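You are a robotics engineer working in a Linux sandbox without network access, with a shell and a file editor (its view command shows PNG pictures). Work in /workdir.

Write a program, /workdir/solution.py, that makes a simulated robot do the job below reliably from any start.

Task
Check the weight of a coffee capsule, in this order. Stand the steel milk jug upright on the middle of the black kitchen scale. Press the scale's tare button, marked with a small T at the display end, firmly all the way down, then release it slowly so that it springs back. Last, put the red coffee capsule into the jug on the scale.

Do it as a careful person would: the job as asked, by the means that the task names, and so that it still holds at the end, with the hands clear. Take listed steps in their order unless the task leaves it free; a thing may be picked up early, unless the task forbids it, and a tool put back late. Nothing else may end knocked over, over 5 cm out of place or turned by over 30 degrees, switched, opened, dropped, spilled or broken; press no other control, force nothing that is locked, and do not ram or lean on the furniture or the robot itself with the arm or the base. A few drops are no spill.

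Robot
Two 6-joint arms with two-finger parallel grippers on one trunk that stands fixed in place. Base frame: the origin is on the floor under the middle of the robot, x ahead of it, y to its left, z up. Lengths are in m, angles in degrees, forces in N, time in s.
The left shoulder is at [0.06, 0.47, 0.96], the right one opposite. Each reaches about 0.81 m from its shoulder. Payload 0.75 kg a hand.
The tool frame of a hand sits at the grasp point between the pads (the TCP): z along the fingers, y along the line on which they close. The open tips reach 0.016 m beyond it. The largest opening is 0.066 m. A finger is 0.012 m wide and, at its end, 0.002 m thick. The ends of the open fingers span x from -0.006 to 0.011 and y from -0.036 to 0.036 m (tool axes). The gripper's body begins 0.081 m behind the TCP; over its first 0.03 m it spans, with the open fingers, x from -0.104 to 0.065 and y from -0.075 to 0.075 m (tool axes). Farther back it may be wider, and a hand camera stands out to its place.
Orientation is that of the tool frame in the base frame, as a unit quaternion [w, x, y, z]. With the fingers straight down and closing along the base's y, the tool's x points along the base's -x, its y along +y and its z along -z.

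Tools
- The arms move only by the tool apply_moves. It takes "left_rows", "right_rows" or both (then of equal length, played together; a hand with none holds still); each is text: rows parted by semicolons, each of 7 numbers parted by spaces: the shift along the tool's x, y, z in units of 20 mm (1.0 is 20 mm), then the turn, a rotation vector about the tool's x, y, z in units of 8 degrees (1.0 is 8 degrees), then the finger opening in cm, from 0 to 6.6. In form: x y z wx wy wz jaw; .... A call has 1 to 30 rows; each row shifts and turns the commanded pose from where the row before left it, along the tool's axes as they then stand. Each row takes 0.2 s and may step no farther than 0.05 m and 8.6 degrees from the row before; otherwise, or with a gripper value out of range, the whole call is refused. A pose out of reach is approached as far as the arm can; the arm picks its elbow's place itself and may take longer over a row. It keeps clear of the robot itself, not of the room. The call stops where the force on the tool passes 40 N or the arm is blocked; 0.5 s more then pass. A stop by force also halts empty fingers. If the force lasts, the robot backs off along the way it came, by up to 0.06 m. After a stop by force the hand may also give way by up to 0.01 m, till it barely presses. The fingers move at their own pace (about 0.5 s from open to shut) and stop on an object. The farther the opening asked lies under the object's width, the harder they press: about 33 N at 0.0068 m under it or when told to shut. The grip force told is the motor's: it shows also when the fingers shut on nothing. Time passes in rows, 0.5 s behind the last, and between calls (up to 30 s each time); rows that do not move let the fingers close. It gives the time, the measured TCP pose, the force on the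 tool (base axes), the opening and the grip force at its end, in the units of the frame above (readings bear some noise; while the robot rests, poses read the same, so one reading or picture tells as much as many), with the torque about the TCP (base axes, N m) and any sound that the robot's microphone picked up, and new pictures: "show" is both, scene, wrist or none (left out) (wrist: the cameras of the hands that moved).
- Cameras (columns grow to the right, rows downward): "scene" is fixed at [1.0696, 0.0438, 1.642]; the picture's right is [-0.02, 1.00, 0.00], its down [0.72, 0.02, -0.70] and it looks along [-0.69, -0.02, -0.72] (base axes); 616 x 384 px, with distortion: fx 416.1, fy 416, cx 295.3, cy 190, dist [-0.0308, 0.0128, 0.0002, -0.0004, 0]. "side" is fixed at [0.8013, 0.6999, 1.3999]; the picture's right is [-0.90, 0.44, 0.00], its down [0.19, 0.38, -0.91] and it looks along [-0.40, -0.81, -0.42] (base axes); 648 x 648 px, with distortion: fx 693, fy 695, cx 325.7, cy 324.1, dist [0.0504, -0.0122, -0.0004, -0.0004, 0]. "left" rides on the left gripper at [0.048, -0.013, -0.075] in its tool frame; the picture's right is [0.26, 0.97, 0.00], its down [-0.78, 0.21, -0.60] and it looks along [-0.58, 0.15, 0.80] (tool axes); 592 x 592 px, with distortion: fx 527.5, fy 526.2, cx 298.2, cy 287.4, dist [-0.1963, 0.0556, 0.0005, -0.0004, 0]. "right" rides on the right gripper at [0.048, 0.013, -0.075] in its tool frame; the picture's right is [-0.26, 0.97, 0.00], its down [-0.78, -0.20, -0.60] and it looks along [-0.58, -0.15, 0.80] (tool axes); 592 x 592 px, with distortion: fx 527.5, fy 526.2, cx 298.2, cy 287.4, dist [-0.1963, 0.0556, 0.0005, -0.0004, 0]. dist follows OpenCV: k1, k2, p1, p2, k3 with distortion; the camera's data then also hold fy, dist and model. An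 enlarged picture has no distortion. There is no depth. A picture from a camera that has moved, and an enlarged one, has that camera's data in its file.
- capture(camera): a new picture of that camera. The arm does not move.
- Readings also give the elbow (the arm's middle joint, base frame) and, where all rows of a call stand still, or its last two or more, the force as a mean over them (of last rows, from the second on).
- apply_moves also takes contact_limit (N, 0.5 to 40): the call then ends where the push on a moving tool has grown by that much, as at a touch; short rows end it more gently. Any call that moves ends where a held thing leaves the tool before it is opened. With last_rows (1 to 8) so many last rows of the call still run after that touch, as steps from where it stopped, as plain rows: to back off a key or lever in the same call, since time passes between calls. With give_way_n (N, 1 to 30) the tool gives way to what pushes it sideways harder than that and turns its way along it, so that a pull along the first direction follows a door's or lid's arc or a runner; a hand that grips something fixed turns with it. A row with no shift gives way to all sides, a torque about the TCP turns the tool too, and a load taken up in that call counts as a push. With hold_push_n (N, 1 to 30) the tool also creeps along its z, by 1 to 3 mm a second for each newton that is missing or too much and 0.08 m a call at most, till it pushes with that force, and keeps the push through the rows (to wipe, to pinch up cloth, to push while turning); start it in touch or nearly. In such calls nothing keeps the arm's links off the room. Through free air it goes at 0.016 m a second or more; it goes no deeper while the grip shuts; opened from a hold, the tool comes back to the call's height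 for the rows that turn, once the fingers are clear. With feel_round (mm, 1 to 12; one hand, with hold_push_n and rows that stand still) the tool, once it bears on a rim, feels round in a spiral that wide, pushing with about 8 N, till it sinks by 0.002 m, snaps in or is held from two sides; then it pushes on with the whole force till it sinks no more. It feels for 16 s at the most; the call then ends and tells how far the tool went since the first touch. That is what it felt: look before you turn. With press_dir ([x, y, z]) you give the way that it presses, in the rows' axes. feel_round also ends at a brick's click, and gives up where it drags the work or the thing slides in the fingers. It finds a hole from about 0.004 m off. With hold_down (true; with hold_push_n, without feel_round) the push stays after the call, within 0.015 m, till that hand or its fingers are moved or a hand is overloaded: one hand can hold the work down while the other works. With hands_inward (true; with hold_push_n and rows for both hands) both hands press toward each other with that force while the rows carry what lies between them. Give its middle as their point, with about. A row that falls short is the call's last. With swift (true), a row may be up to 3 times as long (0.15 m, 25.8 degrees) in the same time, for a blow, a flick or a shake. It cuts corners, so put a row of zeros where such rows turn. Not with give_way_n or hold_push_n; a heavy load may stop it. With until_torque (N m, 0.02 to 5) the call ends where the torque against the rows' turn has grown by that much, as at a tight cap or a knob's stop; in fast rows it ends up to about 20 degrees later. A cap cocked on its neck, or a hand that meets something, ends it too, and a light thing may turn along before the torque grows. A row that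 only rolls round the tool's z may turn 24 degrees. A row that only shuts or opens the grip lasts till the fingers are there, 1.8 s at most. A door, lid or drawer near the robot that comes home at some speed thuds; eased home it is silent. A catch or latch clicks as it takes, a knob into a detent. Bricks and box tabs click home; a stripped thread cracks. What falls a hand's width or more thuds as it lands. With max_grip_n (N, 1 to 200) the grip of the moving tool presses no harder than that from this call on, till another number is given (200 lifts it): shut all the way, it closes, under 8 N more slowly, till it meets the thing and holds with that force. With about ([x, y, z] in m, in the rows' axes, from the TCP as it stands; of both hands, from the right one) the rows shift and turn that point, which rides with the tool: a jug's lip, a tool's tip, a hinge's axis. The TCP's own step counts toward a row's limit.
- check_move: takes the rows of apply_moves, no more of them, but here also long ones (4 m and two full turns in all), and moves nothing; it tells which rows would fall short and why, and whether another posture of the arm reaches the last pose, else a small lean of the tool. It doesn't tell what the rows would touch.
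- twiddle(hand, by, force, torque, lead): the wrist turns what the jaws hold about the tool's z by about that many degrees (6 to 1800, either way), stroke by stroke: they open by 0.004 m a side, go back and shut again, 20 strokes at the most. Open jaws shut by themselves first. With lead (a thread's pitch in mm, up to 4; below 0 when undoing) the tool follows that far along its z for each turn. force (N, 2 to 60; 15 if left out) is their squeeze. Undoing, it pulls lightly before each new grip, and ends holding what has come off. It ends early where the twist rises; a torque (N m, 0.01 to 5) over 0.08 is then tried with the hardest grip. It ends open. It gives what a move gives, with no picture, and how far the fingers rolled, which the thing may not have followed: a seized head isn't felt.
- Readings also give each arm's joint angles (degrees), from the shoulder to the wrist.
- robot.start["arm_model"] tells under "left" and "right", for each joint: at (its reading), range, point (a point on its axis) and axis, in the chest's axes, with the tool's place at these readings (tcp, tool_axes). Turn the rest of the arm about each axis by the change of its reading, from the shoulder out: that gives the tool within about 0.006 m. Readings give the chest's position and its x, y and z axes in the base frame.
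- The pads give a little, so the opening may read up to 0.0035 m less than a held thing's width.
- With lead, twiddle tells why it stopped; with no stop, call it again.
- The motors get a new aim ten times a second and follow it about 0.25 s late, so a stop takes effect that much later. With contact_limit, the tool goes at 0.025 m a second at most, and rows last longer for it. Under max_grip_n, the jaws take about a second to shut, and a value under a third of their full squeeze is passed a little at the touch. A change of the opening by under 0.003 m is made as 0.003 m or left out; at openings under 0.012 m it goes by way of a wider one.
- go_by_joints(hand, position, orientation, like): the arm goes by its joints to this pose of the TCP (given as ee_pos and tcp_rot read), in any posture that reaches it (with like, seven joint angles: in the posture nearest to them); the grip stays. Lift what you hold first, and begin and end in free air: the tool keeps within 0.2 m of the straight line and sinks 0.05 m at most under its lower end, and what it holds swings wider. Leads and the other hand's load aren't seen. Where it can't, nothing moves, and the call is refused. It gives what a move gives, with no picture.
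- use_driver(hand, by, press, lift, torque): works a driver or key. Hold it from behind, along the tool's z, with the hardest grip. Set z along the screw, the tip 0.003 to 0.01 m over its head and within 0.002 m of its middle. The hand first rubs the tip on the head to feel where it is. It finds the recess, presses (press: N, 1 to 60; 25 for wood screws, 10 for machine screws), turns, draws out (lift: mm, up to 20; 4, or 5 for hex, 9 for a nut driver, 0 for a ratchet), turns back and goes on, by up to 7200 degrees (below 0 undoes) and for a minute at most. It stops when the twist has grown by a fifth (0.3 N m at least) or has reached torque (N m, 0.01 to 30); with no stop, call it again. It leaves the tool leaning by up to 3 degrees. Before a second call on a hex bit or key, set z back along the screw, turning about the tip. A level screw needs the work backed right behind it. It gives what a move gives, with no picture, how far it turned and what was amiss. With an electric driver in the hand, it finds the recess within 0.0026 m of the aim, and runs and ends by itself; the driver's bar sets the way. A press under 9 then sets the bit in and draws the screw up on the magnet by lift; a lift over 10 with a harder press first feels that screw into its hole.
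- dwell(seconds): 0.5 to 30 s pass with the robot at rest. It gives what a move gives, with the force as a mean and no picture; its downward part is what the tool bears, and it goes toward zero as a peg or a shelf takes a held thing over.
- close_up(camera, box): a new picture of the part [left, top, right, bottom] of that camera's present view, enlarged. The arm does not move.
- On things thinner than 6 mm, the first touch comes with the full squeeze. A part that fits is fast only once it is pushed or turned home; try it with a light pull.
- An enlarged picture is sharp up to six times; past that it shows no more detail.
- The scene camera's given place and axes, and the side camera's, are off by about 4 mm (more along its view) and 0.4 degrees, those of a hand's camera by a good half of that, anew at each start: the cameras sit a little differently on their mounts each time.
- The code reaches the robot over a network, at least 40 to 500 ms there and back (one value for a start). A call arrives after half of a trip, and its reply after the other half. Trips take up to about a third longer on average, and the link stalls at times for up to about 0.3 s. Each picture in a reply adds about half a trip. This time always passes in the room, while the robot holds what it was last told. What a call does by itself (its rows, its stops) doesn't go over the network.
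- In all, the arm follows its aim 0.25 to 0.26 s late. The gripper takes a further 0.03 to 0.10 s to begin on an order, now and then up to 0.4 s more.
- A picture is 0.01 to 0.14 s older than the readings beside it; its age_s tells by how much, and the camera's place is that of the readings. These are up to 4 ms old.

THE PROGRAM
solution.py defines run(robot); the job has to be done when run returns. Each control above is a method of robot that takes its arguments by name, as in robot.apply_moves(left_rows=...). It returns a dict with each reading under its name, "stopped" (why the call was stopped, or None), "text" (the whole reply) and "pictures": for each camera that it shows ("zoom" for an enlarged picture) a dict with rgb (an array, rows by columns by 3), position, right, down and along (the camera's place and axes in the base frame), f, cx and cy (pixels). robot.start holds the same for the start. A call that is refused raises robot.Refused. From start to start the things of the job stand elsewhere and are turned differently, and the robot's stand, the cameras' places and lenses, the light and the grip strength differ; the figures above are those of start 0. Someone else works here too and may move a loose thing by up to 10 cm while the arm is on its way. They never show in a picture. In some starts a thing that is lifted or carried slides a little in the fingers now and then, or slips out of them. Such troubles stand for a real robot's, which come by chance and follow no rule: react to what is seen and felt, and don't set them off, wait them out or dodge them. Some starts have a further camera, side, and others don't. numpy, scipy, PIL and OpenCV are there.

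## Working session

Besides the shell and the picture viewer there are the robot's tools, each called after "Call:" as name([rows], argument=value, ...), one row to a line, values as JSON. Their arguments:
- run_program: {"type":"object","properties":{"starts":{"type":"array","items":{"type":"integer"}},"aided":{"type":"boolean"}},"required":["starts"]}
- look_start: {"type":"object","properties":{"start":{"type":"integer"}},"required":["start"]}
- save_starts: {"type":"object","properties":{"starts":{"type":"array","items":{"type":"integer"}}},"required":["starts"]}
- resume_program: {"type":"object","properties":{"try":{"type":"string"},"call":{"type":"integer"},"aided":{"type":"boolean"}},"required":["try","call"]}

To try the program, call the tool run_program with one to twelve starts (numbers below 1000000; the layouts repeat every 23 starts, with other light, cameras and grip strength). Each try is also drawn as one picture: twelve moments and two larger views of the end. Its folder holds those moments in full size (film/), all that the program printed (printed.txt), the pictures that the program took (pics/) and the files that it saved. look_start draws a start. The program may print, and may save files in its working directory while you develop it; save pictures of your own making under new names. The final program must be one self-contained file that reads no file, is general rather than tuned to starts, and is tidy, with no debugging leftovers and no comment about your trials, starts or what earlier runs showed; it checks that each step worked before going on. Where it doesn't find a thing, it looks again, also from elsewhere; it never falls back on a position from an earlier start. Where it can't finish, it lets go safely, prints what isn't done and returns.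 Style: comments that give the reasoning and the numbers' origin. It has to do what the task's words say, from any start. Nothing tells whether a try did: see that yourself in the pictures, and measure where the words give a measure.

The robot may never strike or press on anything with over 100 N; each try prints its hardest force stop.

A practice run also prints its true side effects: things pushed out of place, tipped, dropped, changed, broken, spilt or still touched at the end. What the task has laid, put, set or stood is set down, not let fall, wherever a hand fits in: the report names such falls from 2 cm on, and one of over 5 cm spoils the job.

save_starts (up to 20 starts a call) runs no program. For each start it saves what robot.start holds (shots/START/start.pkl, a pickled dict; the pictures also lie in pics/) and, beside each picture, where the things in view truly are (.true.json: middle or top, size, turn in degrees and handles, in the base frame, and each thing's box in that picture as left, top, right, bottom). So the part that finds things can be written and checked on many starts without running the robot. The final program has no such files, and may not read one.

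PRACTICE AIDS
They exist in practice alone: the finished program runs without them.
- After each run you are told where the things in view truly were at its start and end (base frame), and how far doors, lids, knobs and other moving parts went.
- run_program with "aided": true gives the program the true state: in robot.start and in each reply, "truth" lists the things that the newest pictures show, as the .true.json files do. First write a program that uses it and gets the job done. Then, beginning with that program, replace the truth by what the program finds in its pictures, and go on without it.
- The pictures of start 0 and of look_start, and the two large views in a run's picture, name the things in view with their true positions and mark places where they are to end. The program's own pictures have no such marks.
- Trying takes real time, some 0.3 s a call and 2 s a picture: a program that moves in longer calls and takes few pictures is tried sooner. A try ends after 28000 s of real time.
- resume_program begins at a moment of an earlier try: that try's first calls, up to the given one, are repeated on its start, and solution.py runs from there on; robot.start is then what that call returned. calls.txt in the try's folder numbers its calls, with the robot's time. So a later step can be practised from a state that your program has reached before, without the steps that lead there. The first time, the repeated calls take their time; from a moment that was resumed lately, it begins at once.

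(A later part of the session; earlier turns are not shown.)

```bash
cd /workdir && cat src/30_vision.py src/40_belief.py
```

```text
# ---------------------------------------------------------------- the things' shapes
# Measured in enlarged pictures. A thing's frame sits under its middle, on what it stands on.

SCALE_HALF, SCALE_CORNER, SCALE_TOP, SCALE_GLASS = (0.11, 0.085), 0.02, 0.018, 0.004
# The scale's x runs away from the display end. The pan is the part beyond the display.
DISPLAY, DISPLAY_HALF = (-0.0868, 0.0), (0.012, 0.030)
BUTTON, PAN = np.array([-0.0865, -0.055, 0.021]), np.array([0.018, 0.0, SCALE_TOP])
# The jug's x runs toward its handle, a bent tube whose middle line is given as (x, z).
JUG_HEIGHT, JUG_RIM, JUG_FOOT = 0.091, 0.037, 0.039
HANDLE = np.array([(38, 80), (44, 83.5), (52, 85), (60, 82), (66, 75), (70, 60), (69, 45),
                   (63, 30)]) / 1000
HANDLE_RADIUS = 0.0042
# The capsule's flange and cup as (radius, height).
CAPSULE_FLANGE = np.array([(18.5, 0), (18.5, 1)]) / 1000
CAPSULE_CUP = np.array([(15, 1), (14.4, 6), (13.7, 11), (12.9, 16), (12, 21), (7, 26)]) / 1000


def rings(profile, count=36):
    """Points on a round body, given as (radius, height) pairs."""
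    angle = np.linspace(0, 2 * np.pi, count, endpoint=False)
    return np.concatenate([np.c_[r * np.cos(angle), r * np.sin(angle), np.full(count, z)]
                           for r, z in profile])


def rounded_box(half, corner, spacing):
    """A rectangle's outline with round corners: points (x, y), counterclockwise."""
    angle = np.linspace(0, 2 * np.pi, 401)
    ray = np.c_[np.cos(angle), np.sin(angle)]
    line = np.sign(ray) * (np.array(half) - corner) + corner * ray
    run = np.r_[0, np.cumsum(norm(np.diff(line, axis=0)))]
    spots = np.arange(0, run[-1], spacing)
    return np.c_[np.interp(spots, run, line[:, X]), np.interp(spots, run, line[:, Y])]


# An outline is a list of edges, each (cue, points, tangents, outward directions). The cue
# names what changes in a picture on crossing the edge outward; see View.edge_strength.

def loop_edge(cue, line, height):
    points = np.c_[line, np.full(len(line), height)]
    tangents = np.roll(points, -1, axis=0) - np.roll(points, 1, axis=0)
    return cue, points, tangents, np.cross(tangents, [0, 0, 1])


def scale_outline(eye):
    body = loop_edge("to wood", rounded_box(SCALE_HALF, SCALE_CORNER, 0.006), SCALE_TOP)
    # On the near side the glass shows its edge, so the outline runs along its underside.
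    body[1][((eye - body[1]) * body[3]).sum(axis=1) > 0, Z] -= SCALE_GLASS
    return [body, loop_edge("to dark", rounded_box(DISPLAY_HALF, 1e-4, 0.004) + DISPLAY, SCALE_TOP)]


def jug_outline(eye):
    """The steel outside mirrors the table and hardly shows. The mouth and the top of the
    handle mirror the room and show no colour."""
    angle = np.linspace(-np.pi, np.pi, 90, endpoint=False)
    radius = JUG_RIM + 0.0093 * np.exp(-(wrap(angle - np.pi) / (17.5 * DEG)) ** 2)   # the spout
    edges = [loop_edge("rim", radius[:, None] * np.c_[np.cos(angle), np.sin(angle)], JUG_HEIGHT)]
    x = np.linspace(0.044, 0.063, 7)
    middle = np.c_[x, 0 * x, np.interp(x, *HANDLE[:5].T)]
    tangents = np.gradient(middle, axis=0)
    across = np.cross(tangents, eye - middle)
    across /= norm(across)[:, None]
    return edges + [("handle", middle + out * HANDLE_RADIUS, tangents, out)
                    for out in (across, -across)]


def capsule_outline(eye, attitude=np.eye(4)):
    """The parts of the flange's and the cup's outlines that the other does not cover."""
    sight = -eye / norm(eye)
    right = np.cross(sight, [0.01, 0, 1])
    axes = np.array([right, np.cross(sight, right)]) / norm(right)
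    hulls = []
    for profile in CAPSULE_FLANGE, CAPSULE_CUP:
        points = place(attitude, rings(profile))
        seen = np.float32(1000 * (points - eye) @ axes.T / ((points - eye) @ sight)[:, None])
        order = cv2.convexHull(seen, returnPoints=False).ravel()
        hulls.append((points[order], seen[order]))
    edges = []
    for (points, seen), (_, other) in zip(hulls, hulls[::-1]):
        free = [cv2.pointPolygonTest(other, tuple(spot), False) < 0 for spot in seen]
        tangents = np.roll(points, -1, axis=0) - np.roll(points, 1, axis=0)
        edges.append(("from red", points[free], tangents[free], (points - points.mean(0))[free]))
    return edges


def lying_capsule_outline(eye):
    """On the edges of flange and cup, the axis dips by 17.6 degrees toward x and the cup's
    middle is 13.8 mm up."""
    return capsule_outline(eye, shift(z=0.0138) @ turn(Y, 107.6 * DEG) @ shift(z=-0.013))


def upturned_capsule_outline(eye):
    return capsule_outline(eye, shift(z=CAPSULE_CUP[-1, 1]) @ turn(Y, np.pi))


def fingers_outline(opening):
    """Each finger's two edges and its tip, as the hand's camera sees them."""
    edges = []
    for side in 1, -1:
        corners = finger_corners(opening, side, np.linspace(0.003, 0.035, 12))
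        tip = finger_corners(opening, side, 0.0)
        for line, out in ((corners[3], (1, 0, 0)), (corners[0], (0, -side, 0)),
                          (np.linspace(tip[0], tip[2], 6)[1:-1], (0, -side, 0.3))):
            edges.append(("finger", line, np.gradient(line, axis=0), np.tile(out, (len(line), 1))))
    return edges


OUTLINE = {"scale": scale_outline, "jug": jug_outline, "capsule": capsule_outline}
OUTLINE_HEIGHT = {"scale": SCALE_TOP, "jug": JUG_HEIGHT, "capsule": 0.012}


# ---------------------------------------------------------------- pictures

def sample(image, spots):
    return cv2.remap(image, np.float32(spots), None, cv2.INTER_LINEAR)


class View:
    """A picture, freed of distortion, in three measures that the light hardly changes."""

    PAD = 40                                # pixels, for the corners that straightening moves out

    def __init__(self, camera, picture):
        self.camera = camera
        axes = np.c_[picture["right"], picture["down"], picture["along"]]
        self.pose = pose_of(picture["position"], Rotation.from_matrix(axes))
        rgb = np.float32(picture["rgb"])
        f, cx, cy = picture["f"], picture["cx"], picture["cy"]
        pad = self.PAD
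        self.focal, self.centre = f, np.array([cx + pad, cy + pad])
        maps = cv2.initUndistortRectifyMap(
            np.array([[f, 0, cx], [0, picture.get("fy", f), cy], [0, 0, 1]]),
            np.array(picture.get("dist", [0] * 5), float), None,
            np.array([[f, 0, cx + pad], [0, f, cy + pad], [0, 0, 1]]),
            (rgb.shape[1] + 2 * pad, rgb.shape[0] + 2 * pad), cv2.CV_32FC2)[0]
        self.visible = cv2.erode(sample(np.ones(rgb.shape[:2], np.float32), maps), np.ones((7, 7)))
        self.rgb = cv2.GaussianBlur(sample(rgb, maps), (0, 0), 0.8)
        red, green, blue = np.moveaxis(self.rgb, -1, 0)
        # Measures for edges are linear in the colours, so that blur does not move an edge, and
        # are scaled by the brightest spot near by. The 60 keeps dark grain from counting.
        near = cv2.GaussianBlur(cv2.dilate(red + green, np.ones((11, 11))), (0, 0), 2) + 60
        self.yellow = 1.3 * (red - blue) / near
        self.unred = 1.5 * (green - 0.3 * red) / near
        self.light = 0.6 * (red + green + blue) / near
        # Thin bright lines, as a steel edge draws on any ground. Wood has little blue.
        line = cv2.morphologyEx(blue, cv2.MORPH_TOPHAT, np.ones((7, 7)))
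        self.glint = line / (cv2.blur(blue, (15, 15)) + 60)
        # Wood comes to about 0.45 in `wood` and grey things to 0.1; the capsule comes to 0.5
        # in `red` and wood to 0.1.
        self.wood = (red - blue) / (red + blue + 60)
        self.red = (red - green) / (red + green + 60)
        wooden = green[self.wood > 0.3]
        level = np.median(wooden) if wooden.size else 255
        self.white, self.shade = np.float32(blue > 0.9 * level), green / level

    def project(self, points):
        """Pixels of points in the camera's frame; those behind it land far outside."""
        return self.focal * points[..., :2] / np.maximum(points[..., 2:], 1e-4) + self.centre

    def cover(self, points, margin):
        """A mask of what a convex body, given in the camera's frame, covers."""
        mask = np.zeros_like(self.visible)
        if points[:, Z].max() > 0.01:
            hull = cv2.convexHull(np.int32(self.project(points[points[:, Z] > 0.01])))
            cv2.fillConvexPoly(mask, hull, 1)
            cv2.polylines(mask, [hull], True, 1, 2 * margin)
        return mask

    def hide(self, points, margin):
        self.visible = self.visible * (1 - self.cover(points, margin))

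    def edge_strength(self, cue, lines):
        """The step over two pixels along lines of pixels that cross an edge outward."""
        def step(image):
            values = sample(image, lines)
            return values[:, 2:] - values[:, :-2]
        # Steel shows by its lack of colour, or less surely by its brightness. A finger's faces
        # differ too little in `shade` to be taken for its outline.
        return {"to wood": lambda: step(self.yellow),
                "to dark": lambda: -step(self.light),
                "from red": lambda: step(self.unred),
                "finger": lambda: 0.3 * step(self.shade),
                "handle": lambda: np.maximum(step(self.yellow), -0.4 * step(self.light)),
                "rim": lambda: np.maximum(step(self.yellow), 0.4 * np.maximum(
                    abs(step(self.light)), sample(self.glint, lines)[:, 1:-1]))}[cue]()

    def find_edges(self, pose, edges, reach):
        """Looks for an outline up to `reach` pixels from where `pose` puts it. Gives, for the
        points found: the point, the edge's normal and its pixel; and the number in view."""
        found, in_view = [], 0
        offsets = np.arange(-reach - 1, reach + 2)
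        for cue, points, tangents, outward in edges:
            if len(points) == 0:
                continue
            spots = self.project(place(pose, points))
            along, out = (self.project(place(pose, points + 1e-3 * d)) - spots
                          for d in (tangents, outward))
            normals = along[:, ::-1] * (1, -1) / (norm(along)[:, None] + 1e-12)
            normals *= np.sign((normals * out).sum(axis=1))[:, None]
            lines = spots[:, None] + offsets[:, None] * normals[:, None]
            seen = sample(self.visible, lines).min(axis=1) > 0.5
            strength = self.edge_strength(cue, lines)
            # Of two edges alike, the nearer is taken; a parabola places it between pixels.
            weighted = strength * (1 - 0.4 * abs(offsets[1:-1]) / reach)
            best = np.clip(weighted.argmax(axis=1), 1, 2 * reach - 1)
            a, b, c = (strength[np.arange(len(best)), best + k] for k in (-1, 0, 1))
            offset = best - reach + np.clip((a - c) / np.minimum(2 * (a + c) - 4 * b, -1e-6), -1, 1)
            good = seen & (b > 0.04)        # wood grain and picture noise stay under this
            found.append((points[good], normals[good], (spots + offset[:, None] * normals)[good]))
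            in_view += seen.sum()
        return *(np.concatenate(part) for part in zip(*found)), in_view

    def fit(self, outline, guess, spread, start, reach):
        """Fits a thing's pose in the camera's frame to its outline. The fit begins at `start`
        and is drawn toward `guess` as far as the covariance `spread` says. Gives the step from
        the guess, the picture's information about it, the share of the outline in view that
        fits, and the share that is in view."""
        step, prior = step_between(guess, start), np.linalg.inv(spread)
        millimetre = self.focal * 0.001 / norm(start[:3, 3])       # in pixels
        tolerance = max(1.0, 0.5 * millimetre)
        for width in np.geomspace(max(reach * 1000 * millimetre, 3), 2 * tolerance + 1, 4):
            pose = guess @ from_step(step)
            edges = outline(np.linalg.inv(pose)[:3, 3])
            points, normals, pixels, in_view = self.find_edges(pose, edges, round(width))
            if len(points) < 8:
                return step, np.zeros((6, 6)), 0.0, 0.0

            def misses(step):
                seen = self.project(place(guess @ from_step(step), points))
                return ((seen - pixels) * normals).sum(axis=1)

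            for scale in np.geomspace(max(width / 2, tolerance), max(width / 5, tolerance), 4):
                miss = misses(step)
                slopes = np.array([misses(step + 1e-6 * d) - miss for d in np.eye(6)]).T / 1e-6
                # Outliers fade out. Neighbours err alike, so four count as one.
                weights = 1 / (1 + (miss / scale) ** 2) ** 2 / (4 * scale ** 2)
                information = slopes.T @ (weights[:, None] * slopes)
                step = step - np.linalg.solve(information + prior,
                                              slopes.T @ (weights * miss) + prior @ step)
        support = (abs(misses(step)) < tolerance).sum() / in_view
        return step, information, support, in_view / sum(len(edge[1]) for edge in edges)

    def search(self, name, camera, centre, span):
        """Seeks a thing in a bird's-eye map of the plane of its outline, `span` metres to each
        side of `centre`. Gives the map's points, their scores and the best yaw at each."""
        # The map's cells are as coarse as the thing allows; its rim holds a whole outline.
        cell, rim = {"scale": (0.004, 37), "jug": (0.0025, 28), "capsule": (0.003, 10)}[name]
        size, inner = 2 * round(span / cell) + 1, np.s_[rim:-rim, rim:-rim]
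        axis = (np.arange(size + 2 * rim) - size // 2 - rim) * cell
        grid = np.stack(np.broadcast_arrays(axis, axis[:, None], 0.0), axis=-1) + centre
        pixels = self.project(place(np.linalg.inv(camera), grid))
        seen = cv2.erode(sample(self.visible, pixels), np.ones((5, 5)))
        if name == "capsule":
            redness = np.clip(sample(self.red, pixels) / 0.15 - 1.3, 0, 1) * seen
            scores = cv2.GaussianBlur(redness, (0, 0), 4)[inner] - 0.15     # knots in wood stay under
            return grid[inner], scores, np.zeros((size, size))

        def slope(image):
            # Slopes are capped, so that a long faint edge outweighs a short strong one.
            both = np.array(np.gradient(cv2.GaussianBlur(sample(image, pixels), (0, 0), 1.1)))
            return both[::-1] * seen / np.maximum(np.hypot(*both), 0.04)

        to_wood, to_dark = slope(self.wood), -slope(self.light)
        glint = sample(cv2.dilate(self.glint, np.ones((3, 3))), pixels)
        glint = np.minimum(cv2.GaussianBlur(glint, (0, 0), 0.7) / 0.25, 1) * seen
        yaws = np.arange(0, 360, 5 if name == "scale" else 10) * DEG
        scores = np.zeros((len(yaws), size, size), np.float32)
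        for cue, points, _, outward in OUTLINE[name](np.array([0, 0, 1.0])):
            cells = np.int32(np.round(place(turn(Z, yaws), points[::2]) / cell)) + rim
            outs = place(turn(Z, yaws), (outward / norm(outward)[:, None])[::2]).tolist()
            for score, spots, directions in zip(scores, cells, outs):
                for (column, row, _), (x, y, _) in zip(spots, directions):
                    at = np.s_[row:row + size, column:column + size]
                    wood, dark = (x * field[X][at] + y * field[Y][at] for field in (to_wood, to_dark))
                    if cue == "rim":
                        score += np.maximum(np.maximum(wood, 0.6 * abs(dark)), glint[at])
                    elif cue == "handle":
                        score += np.maximum(wood, 0.8 * dark)
                    else:
                        score += dark if cue == "to dark" else wood
        best = scores.max(axis=0)
        if name == "jug":                   # unlike a saucer or a cup, it is not white inside
            best *= cv2.blur(sample(self.white, pixels), (21, 21))[inner] < 0.6
        return grid[inner], best, yaws[scores.argmax(axis=0)]

    def read_display(self, scale):
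        """What a scale at this pose shows: "zero", "weight", or None if it can't be read."""
        cell = 0.0003
        right, up = np.meshgrid(np.arange(-0.027, 0.027, cell), np.arange(0.0105, -0.0105, -cell))
        pixels = self.project(place(scale, np.stack(np.broadcast_arrays(
            DISPLAY[X] + up, DISPLAY[Y] - right, SCALE_TOP), axis=-1)))
        if sample(self.visible, pixels).min() < 0.5:
            return None
        # Closing over 4 mm takes the strokes out and leaves the ground with its glare.
        face = sample(self.rgb[..., 1], pixels)
        ground = cv2.morphologyEx(face, cv2.MORPH_CLOSE, np.ones((15, 15)))
        depth = 1 - face / (ground + 1)
        ink = np.uint8(depth > max(0.5 * np.percentile(depth, 98), 0.1))
        boxes = sorted((left, top, width, height) for left, top, width, height, _
                       in cv2.connectedComponentsWithStats(ink)[2][1:] if height * cell > 0.007)
        # The text is a number and "g", set in the middle: else glare has wiped out a part.
        if len(boxes) < 2 or abs(right[0, (boxes[0][0] + boxes[-1][0] + boxes[-1][2]) // 2]) > 0.003:
            return None
        left, top, width, height = boxes[0]
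        hollow = not ink[top + height // 3:top + 2 * height // 3, left + width // 2].any()
        return "zero" if len(boxes) == 2 and hollow else "weight"


# ---------------------------------------------------------------- what is where

class Belief:
    """A Kalman filter over the things' places and over what is wrong with the readings.

    The hands lie degrees off their readings, but mostly by a steady error in each joint. So
    every sighting corrects those errors along with the thing's place, and a hand's own last
    look decides where it stands against the thing that it is about to touch."""

    # Joint errors and a shift of the arm: these give the "2 to 6 degrees" of the robot's data.
    ARM = np.r_[np.array([0.8, 0.8, 0.8, 2.2, 2.2, 2.2]) * DEG, [0.002] * 3]
    # How much of that changes with posture, between two looks.
    DRIFT = np.r_[np.array([0.04, 0.06, 0.06, 0.15, 0.15, 0.15]) * DEG, [0.0004] * 3]
    FIXED_CAMERA = np.r_[0.004, 0.004, 0.008, [0.4 * DEG] * 3]     # from the robot's data
    HAND_CAMERA = 0.65 * FIXED_CAMERA
    # What one sighting errs by, however sharp the picture: the shapes are not exact.
    SIGHTING = np.r_[[0.0006] * 3, 0.8 * DEG, 0.8 * DEG, 0.3 * DEG]
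    # A thing's place is x, y, yaw, its foot's height over the table, and two tilts. When first
    # found, it rests flat, or after a fall perhaps askew on the edge of something 2 cm high.
    FLAT = np.r_[0.03, 0.03, 20 * DEG, 0, 0, 0]
    ASKEW = np.r_[0.03, 0.03, 20 * DEG, 0.008, 10 * DEG, 10 * DEG]

    def __init__(self):
        # The worktop is first taken to lie 6 cm under the shoulders, give or take 2 cm.
        spreads = {"table": [0.02], "scale": self.FLAT, "jug": self.FLAT, "capsule": self.FLAT,
                   "scene camera": self.FIXED_CAMERA, "side camera": self.FIXED_CAMERA}
        for side in SHOULDER:
            spreads.update({side: self.ARM, f"{side} camera": self.HAND_CAMERA})
        ends = np.cumsum([len(spread) for spread in spreads.values()])
        self.part = {name: np.arange(end - len(spreads[name]), end)
                     for name, end in zip(spreads, ends)}
        self.cover = np.diag(np.concatenate(list(spreads.values())) ** 2)
        self.state = np.zeros(ends[-1])
        self.state[self.part["table"]] = SHOULDER["left"][Z] - 0.06
        self.found = {}                     # the things found, each with its outline as it rests

    def __getitem__(self, name):
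        return self.state[self.part[name]]

    @property
    def table(self):
        return self["table"][0]

    def thing(self, name):
        x, y, yaw, height, *tilt = self[name]
        return shift(x, y, self.table + height) @ turn(X, tilt[X]) @ turn(Y, tilt[Y]) @ turn(Z, yaw)

    def on_scale(self, name):
        """Whether a thing rests flat on the scale."""
        return abs(self[name][3] - SCALE_TOP) < 0.005 and norm(self[name][4:]) < 5 * DEG

    def tool(self, side, joints):
        """Where the tool truly is at these readings."""
        return shift(*self[side][6:]) @ forward(side, joints + self[side][:6])

    def joints(self, side, tool):
        """The readings at which the tool is truly at this pose."""
        return inverse(side, shift(*-self[side][6:]) @ tool) - self[side][:6]

    def camera(self, view):
        pose = view.pose
        if view.camera in SHOULDER:
            pose = self.tool(view.camera, inverse(view.camera, view.tool)) @ view.mount
        return pose @ from_step(self[f"{view.camera} camera"])

    def in_view(self, view, name):
        """A thing's pose in a camera's frame."""
        return np.linalg.inv(self.camera(view)) @ self.thing(name)

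    def drift(self, side):
        self.cover[self.part[side], self.part[side]] += self.DRIFT ** 2

    def put(self, name, spot, spread, outline):
        """Forgets a thing's place and takes this (x, y, yaw, height) for it."""
        part = self.part[name]
        self.state[part], self.found[name] = [*spot, 0, 0], outline
        self.cover[part, :] = self.cover[:, part] = 0
        self.cover[part, part] = np.square(spread)

    def expect(self, pose_now):
        """A pose that depends on the state, its slopes by the state, and its covariance."""
        state, pose, slopes = self.state, pose_now(), []
        for nudge in 1e-6 * np.eye(len(state)):
            self.state = state + nudge
            slopes.append(step_between(pose, pose_now()) / 1e-6)
        self.state, slopes = state, np.array(slopes).T
        return pose, slopes, slopes @ self.cover @ slopes.T

    def correct(self, slopes, spread, step, information):
        """The Kalman update, in a form that lets a picture tell nothing about some direction."""
        link = self.cover @ slopes.T
        self.state = self.state + link @ np.linalg.solve(spread, step)
        self.cover -= link @ np.linalg.solve(information @ spread + np.eye(6), information) @ link.T
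        self.cover = (self.cover + self.cover.T) / 2

    def see_fingers(self, view, opening):
        """Finds how a hand's camera sits against its fingers. Tells whether they showed."""
        guess, slopes, spread = self.expect(lambda: np.linalg.inv(
            view.mount @ from_step(self[f"{view.camera} camera"])))
        spread += np.diag(self.SIGHTING / 10) ** 2
        # The fingers are so near that they may show 40 pixels off: too far for a single fit.
        starts = shift(*np.reshape(np.meshgrid(*np.outer((4, 4, 6), (-1, 0, 1)) / 1000), (3, -1)))
        step, information, support, _ = max(
            (view.fit(lambda eye: fingers_outline(opening), guess, spread, start @ guess, 0.003)
             for start in starts), key=lambda fit: fit[2])
        if support > 0.75:                  # a wrong match gets one finger right, so about 0.5
            self.correct(slopes, spread, step, information)
        return support > 0.75

    def sighting(self, view, name, start=None, least_share=0.45):
        """Fits a thing's outline near its believed place, or refines a fit from `start`. Gives
        the share of the outline that fits (0 if too little shows or the pose is implausible),
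        the pose and the update."""
        guess, slopes, spread = self.expect(lambda: self.in_view(view, name))
        spread += np.diag(self.SIGHTING) ** 2
        start, reach = (guess, 0.008) if start is None else (start, 0.002)
        step, information, support, share = view.fit(self.found[name], guess, spread, start, reach)
        # 25 is passed by chance once in 3000 times, with six degrees of freedom.
        if share < least_share or step @ np.linalg.solve(spread, step) > 25:
            support = 0.0
        found = guess @ from_step(step)
        if name == "jug":                   # unlike a saucer or a cup, it is not white inside
            inside = view.project(place(found, rings([(0.85 * JUG_RIM, JUG_HEIGHT)])))
            support *= sample(view.white, inside[None]).mean() < 0.6
        return support, found, (slopes, spread, step, information)

    def candidates(self, view, name, centre, span, count):
        """The likeliest places of a thing within `span` of `centre`, on the table or on the
        scale, each as (x, y, yaw, height)."""
        camera, layers = self.camera(view), []
        for height in 0.0, SCALE_TOP:
            plane = np.r_[centre[:2], self.table + height + OUTLINE_HEIGHT[name]]
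            grid, scores, yaws = view.search(name, camera, plane, span)
            # Seen flatter than 25 degrees, any round thing might pass for it.
            eye = camera[:3, 3] - grid
            scores = scores * (eye[..., Z] > np.sin(25 * DEG) * norm(eye))
            on_scale = np.zeros(scores.shape, bool)
            if name != "scale" and "scale" in self.found:
                local = place(np.linalg.inv(self.thing("scale")), grid)
                on_scale = np.all(abs(local[..., :2]) < SCALE_HALF, axis=-1)
            layers.append((scores * (on_scale == (height > 0)), yaws))
            if not on_scale.any():
                break
        scores, yaws = np.swapaxes(layers, 0, 1)
        if name == "scale" and name in self.found:
            # Only the display tells its ends apart, and may be hidden: it keeps its way round.
            yaws = self[name][2] + wrap(2 * (yaws - self[name][2])) / 2
        spots = []
        while len(spots) < count and scores.max() > 0:
            level, row, column = np.unravel_index(scores.argmax(), scores.shape)
            spots.append(np.r_[grid[row, column, :2], yaws[level, row, column], level * SCALE_TOP])
            scores[:, norm(grid - grid[row, column]) < 0.03] = 0
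        return spots

    def guesses(self, name, spot):
        """The other ways that a thing may rest at a spot: turned otherwise, or fallen. Each
        has a handicap, since a fit with more freedom matches more by chance."""
        askew = np.r_[spot[:3], SCALE_TOP / 2]
        if name == "scale":                 # seen at a slant, the search may get only one end right
            for slide in np.outer((-0.02, -0.01, 0.01, 0.02), (np.cos(spot[2]), np.sin(spot[2]))):
                for yaw in [0] if name in self.found else [0, np.pi]:
                    yield 0.0, spot + (*slide, yaw, 0), self.FLAT, scale_outline
        if name == "jug":
            yield 0.12, askew, self.ASKEW, jug_outline
            for yaw in np.arange(15, 360, 15) * DEG:
                yield 0.0, spot + (0, 0, yaw, 0), self.FLAT, jug_outline
                yield 0.12, askew + (0, 0, yaw, 0), self.ASKEW, jug_outline
        if name == "capsule":
            yield 0.12, askew, self.ASKEW, capsule_outline
            yield 0.05, spot, self.FLAT, upturned_capsule_outline
            for yaw in np.arange(0, 360, 45) * DEG:
                yield 0.05, spot + (0, 0, yaw, 0), self.FLAT, lying_capsule_outline
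                yield 0.15, askew + (0, 0, yaw, 0), self.ASKEW, lying_capsule_outline

    def seek(self, view, name, centre, span):
        """The best fit of a thing within `span` of `centre`, wherever it was believed to be:
        its score, the pose, the update, and the arguments of `put` that these go with."""
        def attempt(handicap, *guess):
            trial = copy.deepcopy(self)
            trial.put(name, *guess)
            support, found, update = trial.sighting(view, name)
            return support - handicap, found, update, guess

        fits = [attempt(0.0, spot, self.FLAT, OUTLINE[name])
                for spot in self.candidates(view, name, centre, span, 4)]
        best = max(fits, key=lambda fit: fit[0], default=[0.0] * 4)
        if 0.22 < best[0] < 0.85:           # neither hopeless nor beyond doubt
            fits += [attempt(*guess) for guess in self.guesses(name, best[3][0])]
        return max(fits, key=lambda fit: fit[0], default=best)

    def see(self, view, name, centre, span):
        """Seeks a thing within `span` of the point `centre` and takes in what the picture
        tells. Gives "there", "moved", or None if it is not found.
        True outlines fit by 0.6 to 0.95, chance ones by under 0.5."""
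        known, kept = name in self.found, 0.0
        if known:
            kept, _, same = self.sighting(view, name, least_share=0.25)
        # The scale's long sides alone make up 0.65, so more is asked of it before it is sure.
        sure = kept > (0.85 if name == "scale" else 0.65)
        support, found, update, guess = [0] * 4 if sure else self.seek(view, name, centre, span)
        if known and support > kept:
            # The thing may only seem out of place because the camera is not where it is read.
            again, _, better = self.sighting(view, name, found)
            if again > kept:
                kept, same = again, better
        if kept > max(support - 0.1, 0.55):
            self.correct(*same)
            return "there"
        if support < 0.55:
            return None
        self.put(name, *guess)
        self.correct(*update)
        return "moved"
```

```bash
cd /workdir && cat src/50_station.py src/55_looker.py
```

```text
# ---------------------------------------------------------------- keeping clear

def hand_points(opening):
    """Points on the hand's surface, in tool axes: fingers, the bar that they slide on, the
    housings that stand out to either side of it, and the wrist."""
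    back = np.r_[np.arange(0, 0.033, 0.004), 0.05, 0.07]
    fingers = [finger_corners(opening, side, back).reshape(-1, 3) for side in (1, -1)]
    body = [(x, y, z) for x in (-0.035, 0, 0.035) for y in np.linspace(-0.075, 0.075, 7)
            for z in (-0.081, -0.111)]
    body += [(x, y, z) for y in (-0.024, 0.024) for x, z in (
        (0.056, -0.069), (0.068, -0.085), (-0.07, -0.083), (-0.104, -0.096), (-0.104, -0.12),
        (0.04, -0.15), (-0.04, -0.15), (0.04, -0.2), (-0.04, -0.2))]
    return np.concatenate(fingers + [body])


def box_gap(points, middle, half):
    """Distance from a box; below 0 inside it."""
    over = abs(points - middle) - half
    return norm(np.maximum(over, 0)) + np.minimum(over.max(axis=-1), 0)


def drum_gap(points, radius, height):
    """Distance from an upright cylinder on the origin; below 0 inside it."""
    return box_gap(np.stack([norm(points[..., :2]), points[..., Z]], axis=-1), 0, (radius, height))


def thing_gap(name, points):
    """Distance from a thing, for points in its own frame."""
    if name == "scale":
        return box_gap(points, 0, (*SCALE_HALF, BUTTON[Z]))
    if name == "capsule":
        return drum_gap(points, CAPSULE_CUP[0, 0], CAPSULE_CUP[-1, 1])
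    return np.minimum(drum_gap(points, JUG_FOOT, JUG_HEIGHT),       # with handle and spout
                      box_gap(points, (0.013, 0, 0.06), (0.061, HANDLE_RADIUS, 0.03)))


class FreeMap:
    """Where the worktop has been seen to be bare. All else counts as low clutter."""

    CLUTTER_HEIGHT = 0.022                  # a saucer's
    CELL, CORNER, SIZE = 0.003, np.array([0.1, -0.75]), (270, 500)      # all that the arms reach

    def __init__(self):
        self.cells = np.moveaxis(np.indices(self.SIZE), 0, -1) * self.CELL + self.CORNER
        self.bare = np.zeros(self.SIZE, np.uint8)
        self.room = np.zeros(self.SIZE)     # how far each cell is from one that is not bare

    def mark(self, bare):
        self.bare |= bare
        self.room = self.CELL * cv2.distanceTransform(self.bare, cv2.DIST_L2, 5)

    def add(self, view, wood, camera, table):
        """A cell is bare if the sight lines through the space over it all end on `wood`."""
        bare = np.ones(self.SIZE, np.uint8)
        for height in table + np.linspace(0, self.CLUTTER_HEIGHT, 3):
            points = place(np.linalg.inv(camera), np.insert(self.cells, Z, height, axis=-1))
            bare &= sample(view.visible * wood, view.project(points)) > 0.5
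        # Each view is trimmed by what it may be off, or two together could wipe out a thin spoon.
        doubt = 0.003 if view.camera in SHOULDER else 0.009
        self.mark(self.CELL * cv2.distanceTransform(bare, cv2.DIST_L2, 5) > doubt)

    def gap(self, points, table):
        cells = np.clip(np.round((points[..., :2] - self.CORNER) / self.CELL), 0,
                        np.subtract(self.SIZE, 1)).astype(int)
        return np.maximum(self.room[cells[..., X], cells[..., Y]],
                          points[..., Z] - table - self.CLUTTER_HEIGHT)


# ---------------------------------------------------------------- moving among the things

class Mover:
    """Moves the hands to true poses, as the belief has them."""

    # Hands travel this high over the table, so that a held capsule passes 2 cm over the jug.
    TRAVEL_HEIGHT = SCALE_TOP + JUG_HEIGHT + 0.045

    def __init__(self, robot):
        self.robot, self.belief, self.free = robot, Belief(), FreeMap()
        self.arms = {side: Arm(robot, side) for side in SHOULDER}
        self.busy = None                    # the arm that is out of its parking place

    def where(self, arm):
        return self.belief.tool(arm.side, arm.joints)

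    def gap(self, points, ignore=()):
        """How far these points are from clutter and from the things known."""
        gaps = [thing_gap(name, place(np.linalg.inv(self.belief.thing(name)), points))
                for name in self.belief.found if name not in ignore]
        if "clutter" not in ignore:
            gaps.append(self.free.gap(points, self.belief.table))
        return np.min(gaps, axis=0)

    def clearance(self, arm, tools, opening, ignore=()):
        """The least gap of a hand at these poses, and of its forearm, a rod 7 cm thick."""
        waist, rise, bend = np.moveaxis(inverse(arm.side, tools)[..., :3], -1, 0)
        elbow = (shift(*SHOULDER[arm.side]) @ turn(Z, waist) @ turn(Y, -rise) @ shift(UPPER_ARM)
                 @ turn(Y, bend))
        forearm = place(elbow, np.outer(np.linspace(0, FOREARM, 7), (1, 0, 0)))
        return np.minimum(self.gap(place(tools, hand_points(opening)), ignore).min(axis=-1),
                          self.gap(forearm, ignore).min(axis=-1) - 0.035)

    def height(self, tools, opening):
        """How high the lowest point of a hand is over the table."""
        return place(tools, hand_points(opening))[..., Z].min(axis=-1) - self.belief.table

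    # Up and down is done by the shoulder alone. That works at any reach, where going straight
    # up would run out of arm, and the other joints' friction keeps them where they are.

    def lifted(self, arm, tools, height):
        joints = self.belief.joints(arm.side, tools)
        joints[..., RISE] += height / norm((tools @ TIPS)[..., :2, 3] - SHOULDER[arm.side][:2])
        return self.belief.tool(arm.side, joints)

    def raised(self, arm, joints):
        """These joint angles with the upper arm raised till the hand is at travel height."""
        options = joints + np.outer(np.arange(0, 50) * DEG, np.eye(6)[RISE])
        heights = self.height(self.belief.tool(arm.side, options), arm.jaw)
        return options[np.argmax(heights > self.TRAVEL_HEIGHT)]

    def follow(self, arm, path, pace, learn=True):
        path = np.array(path)
        if leeway(path).min() < min(-3 * DEG, leeway(arm.joints) - DEG):
            raise Trouble(f"the {arm.side} arm cannot reach that far")
        if self.busy is not arm:
            self.park()
            self.busy = arm
        for _ in range(3):
            stopped = arm.follow(path, pace, learn)
            if not stopped:
                return
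            # With the elbow nearly straight, the joints' friction alone can read as 40 N.
            if "force" not in stopped or arm.joints[BEND] > 40 * DEG:
                break
            path = path[norm(path - arm.joints).argmin():]
        raise Trouble(f"the {arm.side} arm {stopped}")

    def swing(self, arm, tool, pace=0.012, learn=True):
        """A short move with each joint turning evenly. Nothing is to be learnt about friction
        from a move that ends against something."""
        self.follow(arm, [self.belief.joints(arm.side, tool)], pace, learn)

    def rise(self, arm):
        self.follow(arm, [self.raised(arm, arm.joints)], 0.025)

    def travel(self, arm, tool):
        """Takes a hand to a pose: directly if that way is clear, else over the top."""
        goal = self.belief.joints(arm.side, tool)
        way = self.belief.tool(arm.side, np.linspace(arm.joints, goal, 20))
        gaps = np.minimum(self.clearance(arm, way, arm.jaw), self.height(way, arm.jaw))
        if gaps.min() > min(0.05, gaps[0] - 0.002, gaps[-1] - 0.002):
            self.follow(arm, [goal], 0.035)
        else:
            count = int(abs(goal - arm.joints).max() / (15 * DEG)) + 3
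            top = [self.raised(arm, joints) for joints in np.linspace(arm.joints, goal, count)]
            self.follow(arm, top + [goal], 0.04)

    def straight(self, arm, tool, pace=0.012):
        """Moves the fingertips on a straight line, at `pace` metres a row."""
        start, end = self.where(arm) @ TIPS, tool @ TIPS
        step = step_between(start, end)
        count = int(max(norm(step[:3]) / pace, norm(step[3:]) / (5 * DEG))) + 1
        poses = np.array([start @ from_step(step * (k + 1) / count) for k in range(count)])
        self.follow(arm, self.belief.joints(arm.side, poses @ np.linalg.inv(TIPS)), 0.04)

    def settle(self, arm, tool):
        """Goes straight to a pose and corrects what friction leaves, to 2 mm if it can."""
        learnt = arm.lead_range.copy()
        for _ in range(4):
            self.straight(arm, tool)
            miss = norm((tool @ TIPS - self.where(arm) @ TIPS)[:3, 3])
            if not 0.002 < miss < 0.014:    # friction and load leave about a centimetre at most
                break
        if miss > 0.007:
            arm.lead_range = learnt
            raise Trouble(f"something holds the {arm.side} hand back")

    def parking(self, arm):
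        """Ahead of its shoulder and high, where a hand is out of the way and out of sight."""
        return hand_at(SHOULDER[arm.side] + (0.24, 0, 0.19), 0, 0)

    def park(self):
        if self.busy:
            self.travel(self.busy, self.parking(self.busy))
            self.busy = None


# ---------------------------------------------------------------- looking for the things

class Looker(Mover):
    """Keeps the belief up to date with the fixed cameras and the hands' cameras."""

    # From this far a thing's outline fits between the open fingers in a hand's picture.
    VIEW_DISTANCE = {"scale": 0.33, "jug": 0.21, "capsule": 0.18}
    WORKTOP, WORKTOP_SPAN = np.array([0.5, 0.0]), 0.5       # a square round all that the arms reach

    def __init__(self, robot):
        super().__init__(robot)
        self.fixed_views = {camera: View(camera, robot.start["pictures"][camera])
                            for camera in ("scene", "side") if camera in robot.start["pictures"]}
        self.fingers_seen = set()
        self.refuted = []                   # names and places where a close look showed nothing
        self.lost_at = {}                   # where the hand was when a thing left it

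    def hand_view(self, arm):
        """A picture from a hand's camera, with its fingers blanked out."""
        view = View(arm.side, self.robot.capture(camera=arm.side)["pictures"][arm.side])
        view.mount, view.tool = arm.mount, view.pose @ np.linalg.inv(arm.mount)
        if arm.side not in self.fingers_seen and self.belief.see_fingers(view, arm.opening):
            self.fingers_seen.add(arm.side)
        tool = np.linalg.inv(view.mount @ from_step(self.belief[f"{arm.side} camera"]))
        for side in 1, -1:
            corners = finger_corners(arm.opening, side, np.linspace(0, 0.06, 7)).reshape(-1, 3)
            view.hide(place(tool, corners), 5 if arm.side in self.fingers_seen else 20)
        self.belief.drift(arm.side)
        return view

    def fixed_view(self, camera):
        return View(camera, self.robot.capture(camera=camera)["pictures"][camera])

    def close_up(self, camera, point, span):
        """An enlarged picture of `span` metres round a point, with the busy hand blanked out.
        None if the camera does not cover that point."""
        whole = self.fixed_views[camera]
        to_camera = np.linalg.inv(self.belief.camera(whole))
        seen = place(to_camera, point[None])[0]
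        pixel, radius = whole.project(seen) - View.PAD, whole.focal * span / norm(seen)
        size = np.array(whole.visible.shape[::-1]) - 2 * View.PAD
        if np.any(pixel < 0) or np.any(pixel > size):
            return None
        box = np.clip([pixel - radius, pixel + radius], 0, size).astype(int).ravel().tolist()
        view = View(camera, self.robot.close_up(camera=camera, box=box)["pictures"]["zoom"])
        if self.busy:
            hand = hand_points(self.busy.opening)
            for part in hand[:, Z] > -0.04, hand[:, Z] < -0.03:     # the fingers and the body
                view.hide(place(to_camera @ self.where(self.busy), hand[part]), 8)
        return view

    def middle(self, name):
        return self.belief.thing(name)[:3, 3] + (0, 0, OUTLINE_HEIGHT[name])

    def past_jug(self, view):
        """The view without what the jug covers; its steel shows other things where they are not."""
        view = copy.copy(view)
        if "jug" in self.belief.found:
            body = rings([(JUG_FOOT + 0.004, 0), (JUG_FOOT + 0.004, JUG_HEIGHT)])
            view.hide(place(self.belief.in_view(view, "jug"), body), 3)
        return view

    def see(self, view, name, centre, span=0.15):
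        """By default as far round as someone may have moved a thing, and half as much again."""
        if view is None:
            return None
        return self.belief.see(view if name == "jug" else self.past_jug(view), name, centre, span)

    def map_clutter(self, view):
        wood = np.float32(view.wood > 0.28)
        if "capsule" in self.belief.found:      # known by its shape, so not clutter
            body = rings(np.r_[CAPSULE_FLANGE, CAPSULE_CUP] + (0.002, 0))
            wood = np.maximum(wood, view.cover(place(self.belief.in_view(view, "capsule"), body), 2))
        self.free.add(self.past_jug(view), wood, self.belief.camera(view), self.belief.table)
        if "jug" in self.belief.found:          # nor is there any under it and its handle's reach
            self.free.mark(norm(self.free.cells - self.belief["jug"][:2]) < JUG_FOOT + 0.022)

    def viewpoints(self, arm, point, distance):
        """Hand poses from which the camera sees a point between and ahead of the fingertips,
        the steepest view first."""
        heading, lean = combinations(np.arange(-60, 61, 15), np.arange(-15, 46, 5))
        tools = hand_at((0, 0, 0), bearing(point - SHOULDER[arm.side]) + heading, lean)
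        cameras = tools @ arm.mount
        sight = cameras[:, :3, :3] @ np.array([0, -0.18, 1]) / np.hypot(0.18, 1)
        tools[:, :3, 3] += point - distance * sight - cameras[:, :3, 3]
        joints = self.belief.joints(arm.side, tools)
        good = (leeway(joints) > 3 * DEG) & (self.clearance(arm, tools, WIDE_OPEN) > 0.025)
        order = np.argsort(abs(lean) + 0.3 * abs(heading)
                           + np.maximum(40 * DEG - joints[:, BEND], 0))
        return tools[order[good[order]]]

    def look_from(self, arm, tool):
        self.travel(arm, tool)
        if arm.jaw < WIDE_OPEN:
            arm.set_jaw(WIDE_OPEN)
        return self.hand_view(arm)

    def survey(self, name):
        """Seeks a thing all over the worktop with the fixed cameras. Tells whether it showed."""
        self.park()
        for camera in self.fixed_views:
            view = self.past_jug(self.fixed_view(camera))
            for x, y, _, height in self.belief.candidates(view, name, self.WORKTOP, self.WORKTOP_SPAN, 5):
                point = np.array([x, y, self.belief.table + height + OUTLINE_HEIGHT[name]])
                if any(name == other and norm(point[:2] - at) < 0.03 for other, at in self.refuted):
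                    continue
                span = self.VIEW_DISTANCE[name] / 2
                if self.see(self.close_up(camera, point, span), name, point, 0.05):
                    return True
        return False

    def find(self, name):
        """Seeks a thing with the fixed cameras, then with the hands': first where it was lost,
        then all over. Each view from 0.38 m covers about 0.3 m of the worktop."""
        if self.survey(name):
            return
        looks = [self.lost_at.pop(name)] if name in self.lost_at else []
        for arm in self.arms.values():
            looks += [(arm, (x, y * np.sign(SHOULDER[arm.side][Y]))) for x, y in (
                (0.45, 0.0), (0.38, 0.15), (0.58, 0.15), (0.62, 0.4), (0.4, 0.4))]
        for arm, spot in looks:
            point = np.r_[spot, self.belief.table]
            for tool in self.viewpoints(arm, point, 0.38)[:1]:
                if self.see(self.look_from(arm, tool), name, point, 0.25):
                    return
        raise Trouble(f"the {name} is nowhere to be seen")

    def inspect(self, arm, name):
        """Looks at a thing from close by, till it is seen where it was believed to be.
        If it does not show, looks from farther off. Gives the last view."""
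        farther = False
        for attempt in range(6):
            point = self.middle(name)
            # The scale's near end looms large, so the aim is 3 cm to that side of its middle.
            toward = (SHOULDER[arm.side] - point) * (1, 1, 0)
            aim = point + (name == "scale") * 0.03 * toward / norm(toward)
            tools = self.viewpoints(arm, aim, self.VIEW_DISTANCE[name] + 0.12 * farther)
            if len(tools) == 0:
                break
            # The fingers must have shown before a grasp. Against black they don't: try elsewhere.
            choice = 0 if arm.side in self.fingers_seen else 5 * attempt % len(tools)
            view = self.look_from(arm, tools[choice])
            seen = self.see(view, name, point)
            fingers_done = arm.side in self.fingers_seen or name == "scale" or attempt > 2
            if seen == "there" and fingers_done and not farther:
                self.map_clutter(view)
                return view
            if seen is None and farther:
                break
            farther = seen is None
        self.refuted.append((name, point[:2]))
        del self.belief.found[name]
        raise Trouble(f"the {name} is not where it was thought to be")

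    def check_unmoved(self, name):
        """A check by the scene camera, for when the hand's own has no view. It is good to some
        millimetres across its line of sight, so only a shift of 12 mm changes the belief."""
        before, point = copy.deepcopy(self.belief), self.middle(name)
        self.see(self.close_up("scene", point, 0.2), name, point)
        sight = point - self.fixed_views["scene"].pose[:3, 3]
        if norm(np.cross(self.middle(name) - point, sight)) > 0.012 * norm(sight):
            raise Trouble(f"the {name} has been moved")
        self.belief = before

    def confirm(self, arm, name):
        """The last look before a touch, from where the hand has lined up."""
        seen = self.see(self.hand_view(arm), name, self.middle(name))
        if seen == "moved":
            raise Trouble(f"the {name} has been moved")
        if seen is None:
            self.check_unmoved(name)

    def read_display(self, arm):
        """Reads the scale's display; from other sides as well, if glare hides it."""
        point = place(self.belief.thing("scale"), np.array([[*DISPLAY, SCALE_TOP]]))[0]
        tools = self.viewpoints(arm, point, 0.22)
        for tool in tools[::len(tools) // 3 + 1]:
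            view = self.look_from(arm, tool)
            self.see(view, "scale", self.middle("scale"))
            reading = view.read_display(self.belief.in_view(view, "scale"))
            if reading:
                return reading
        return None
```

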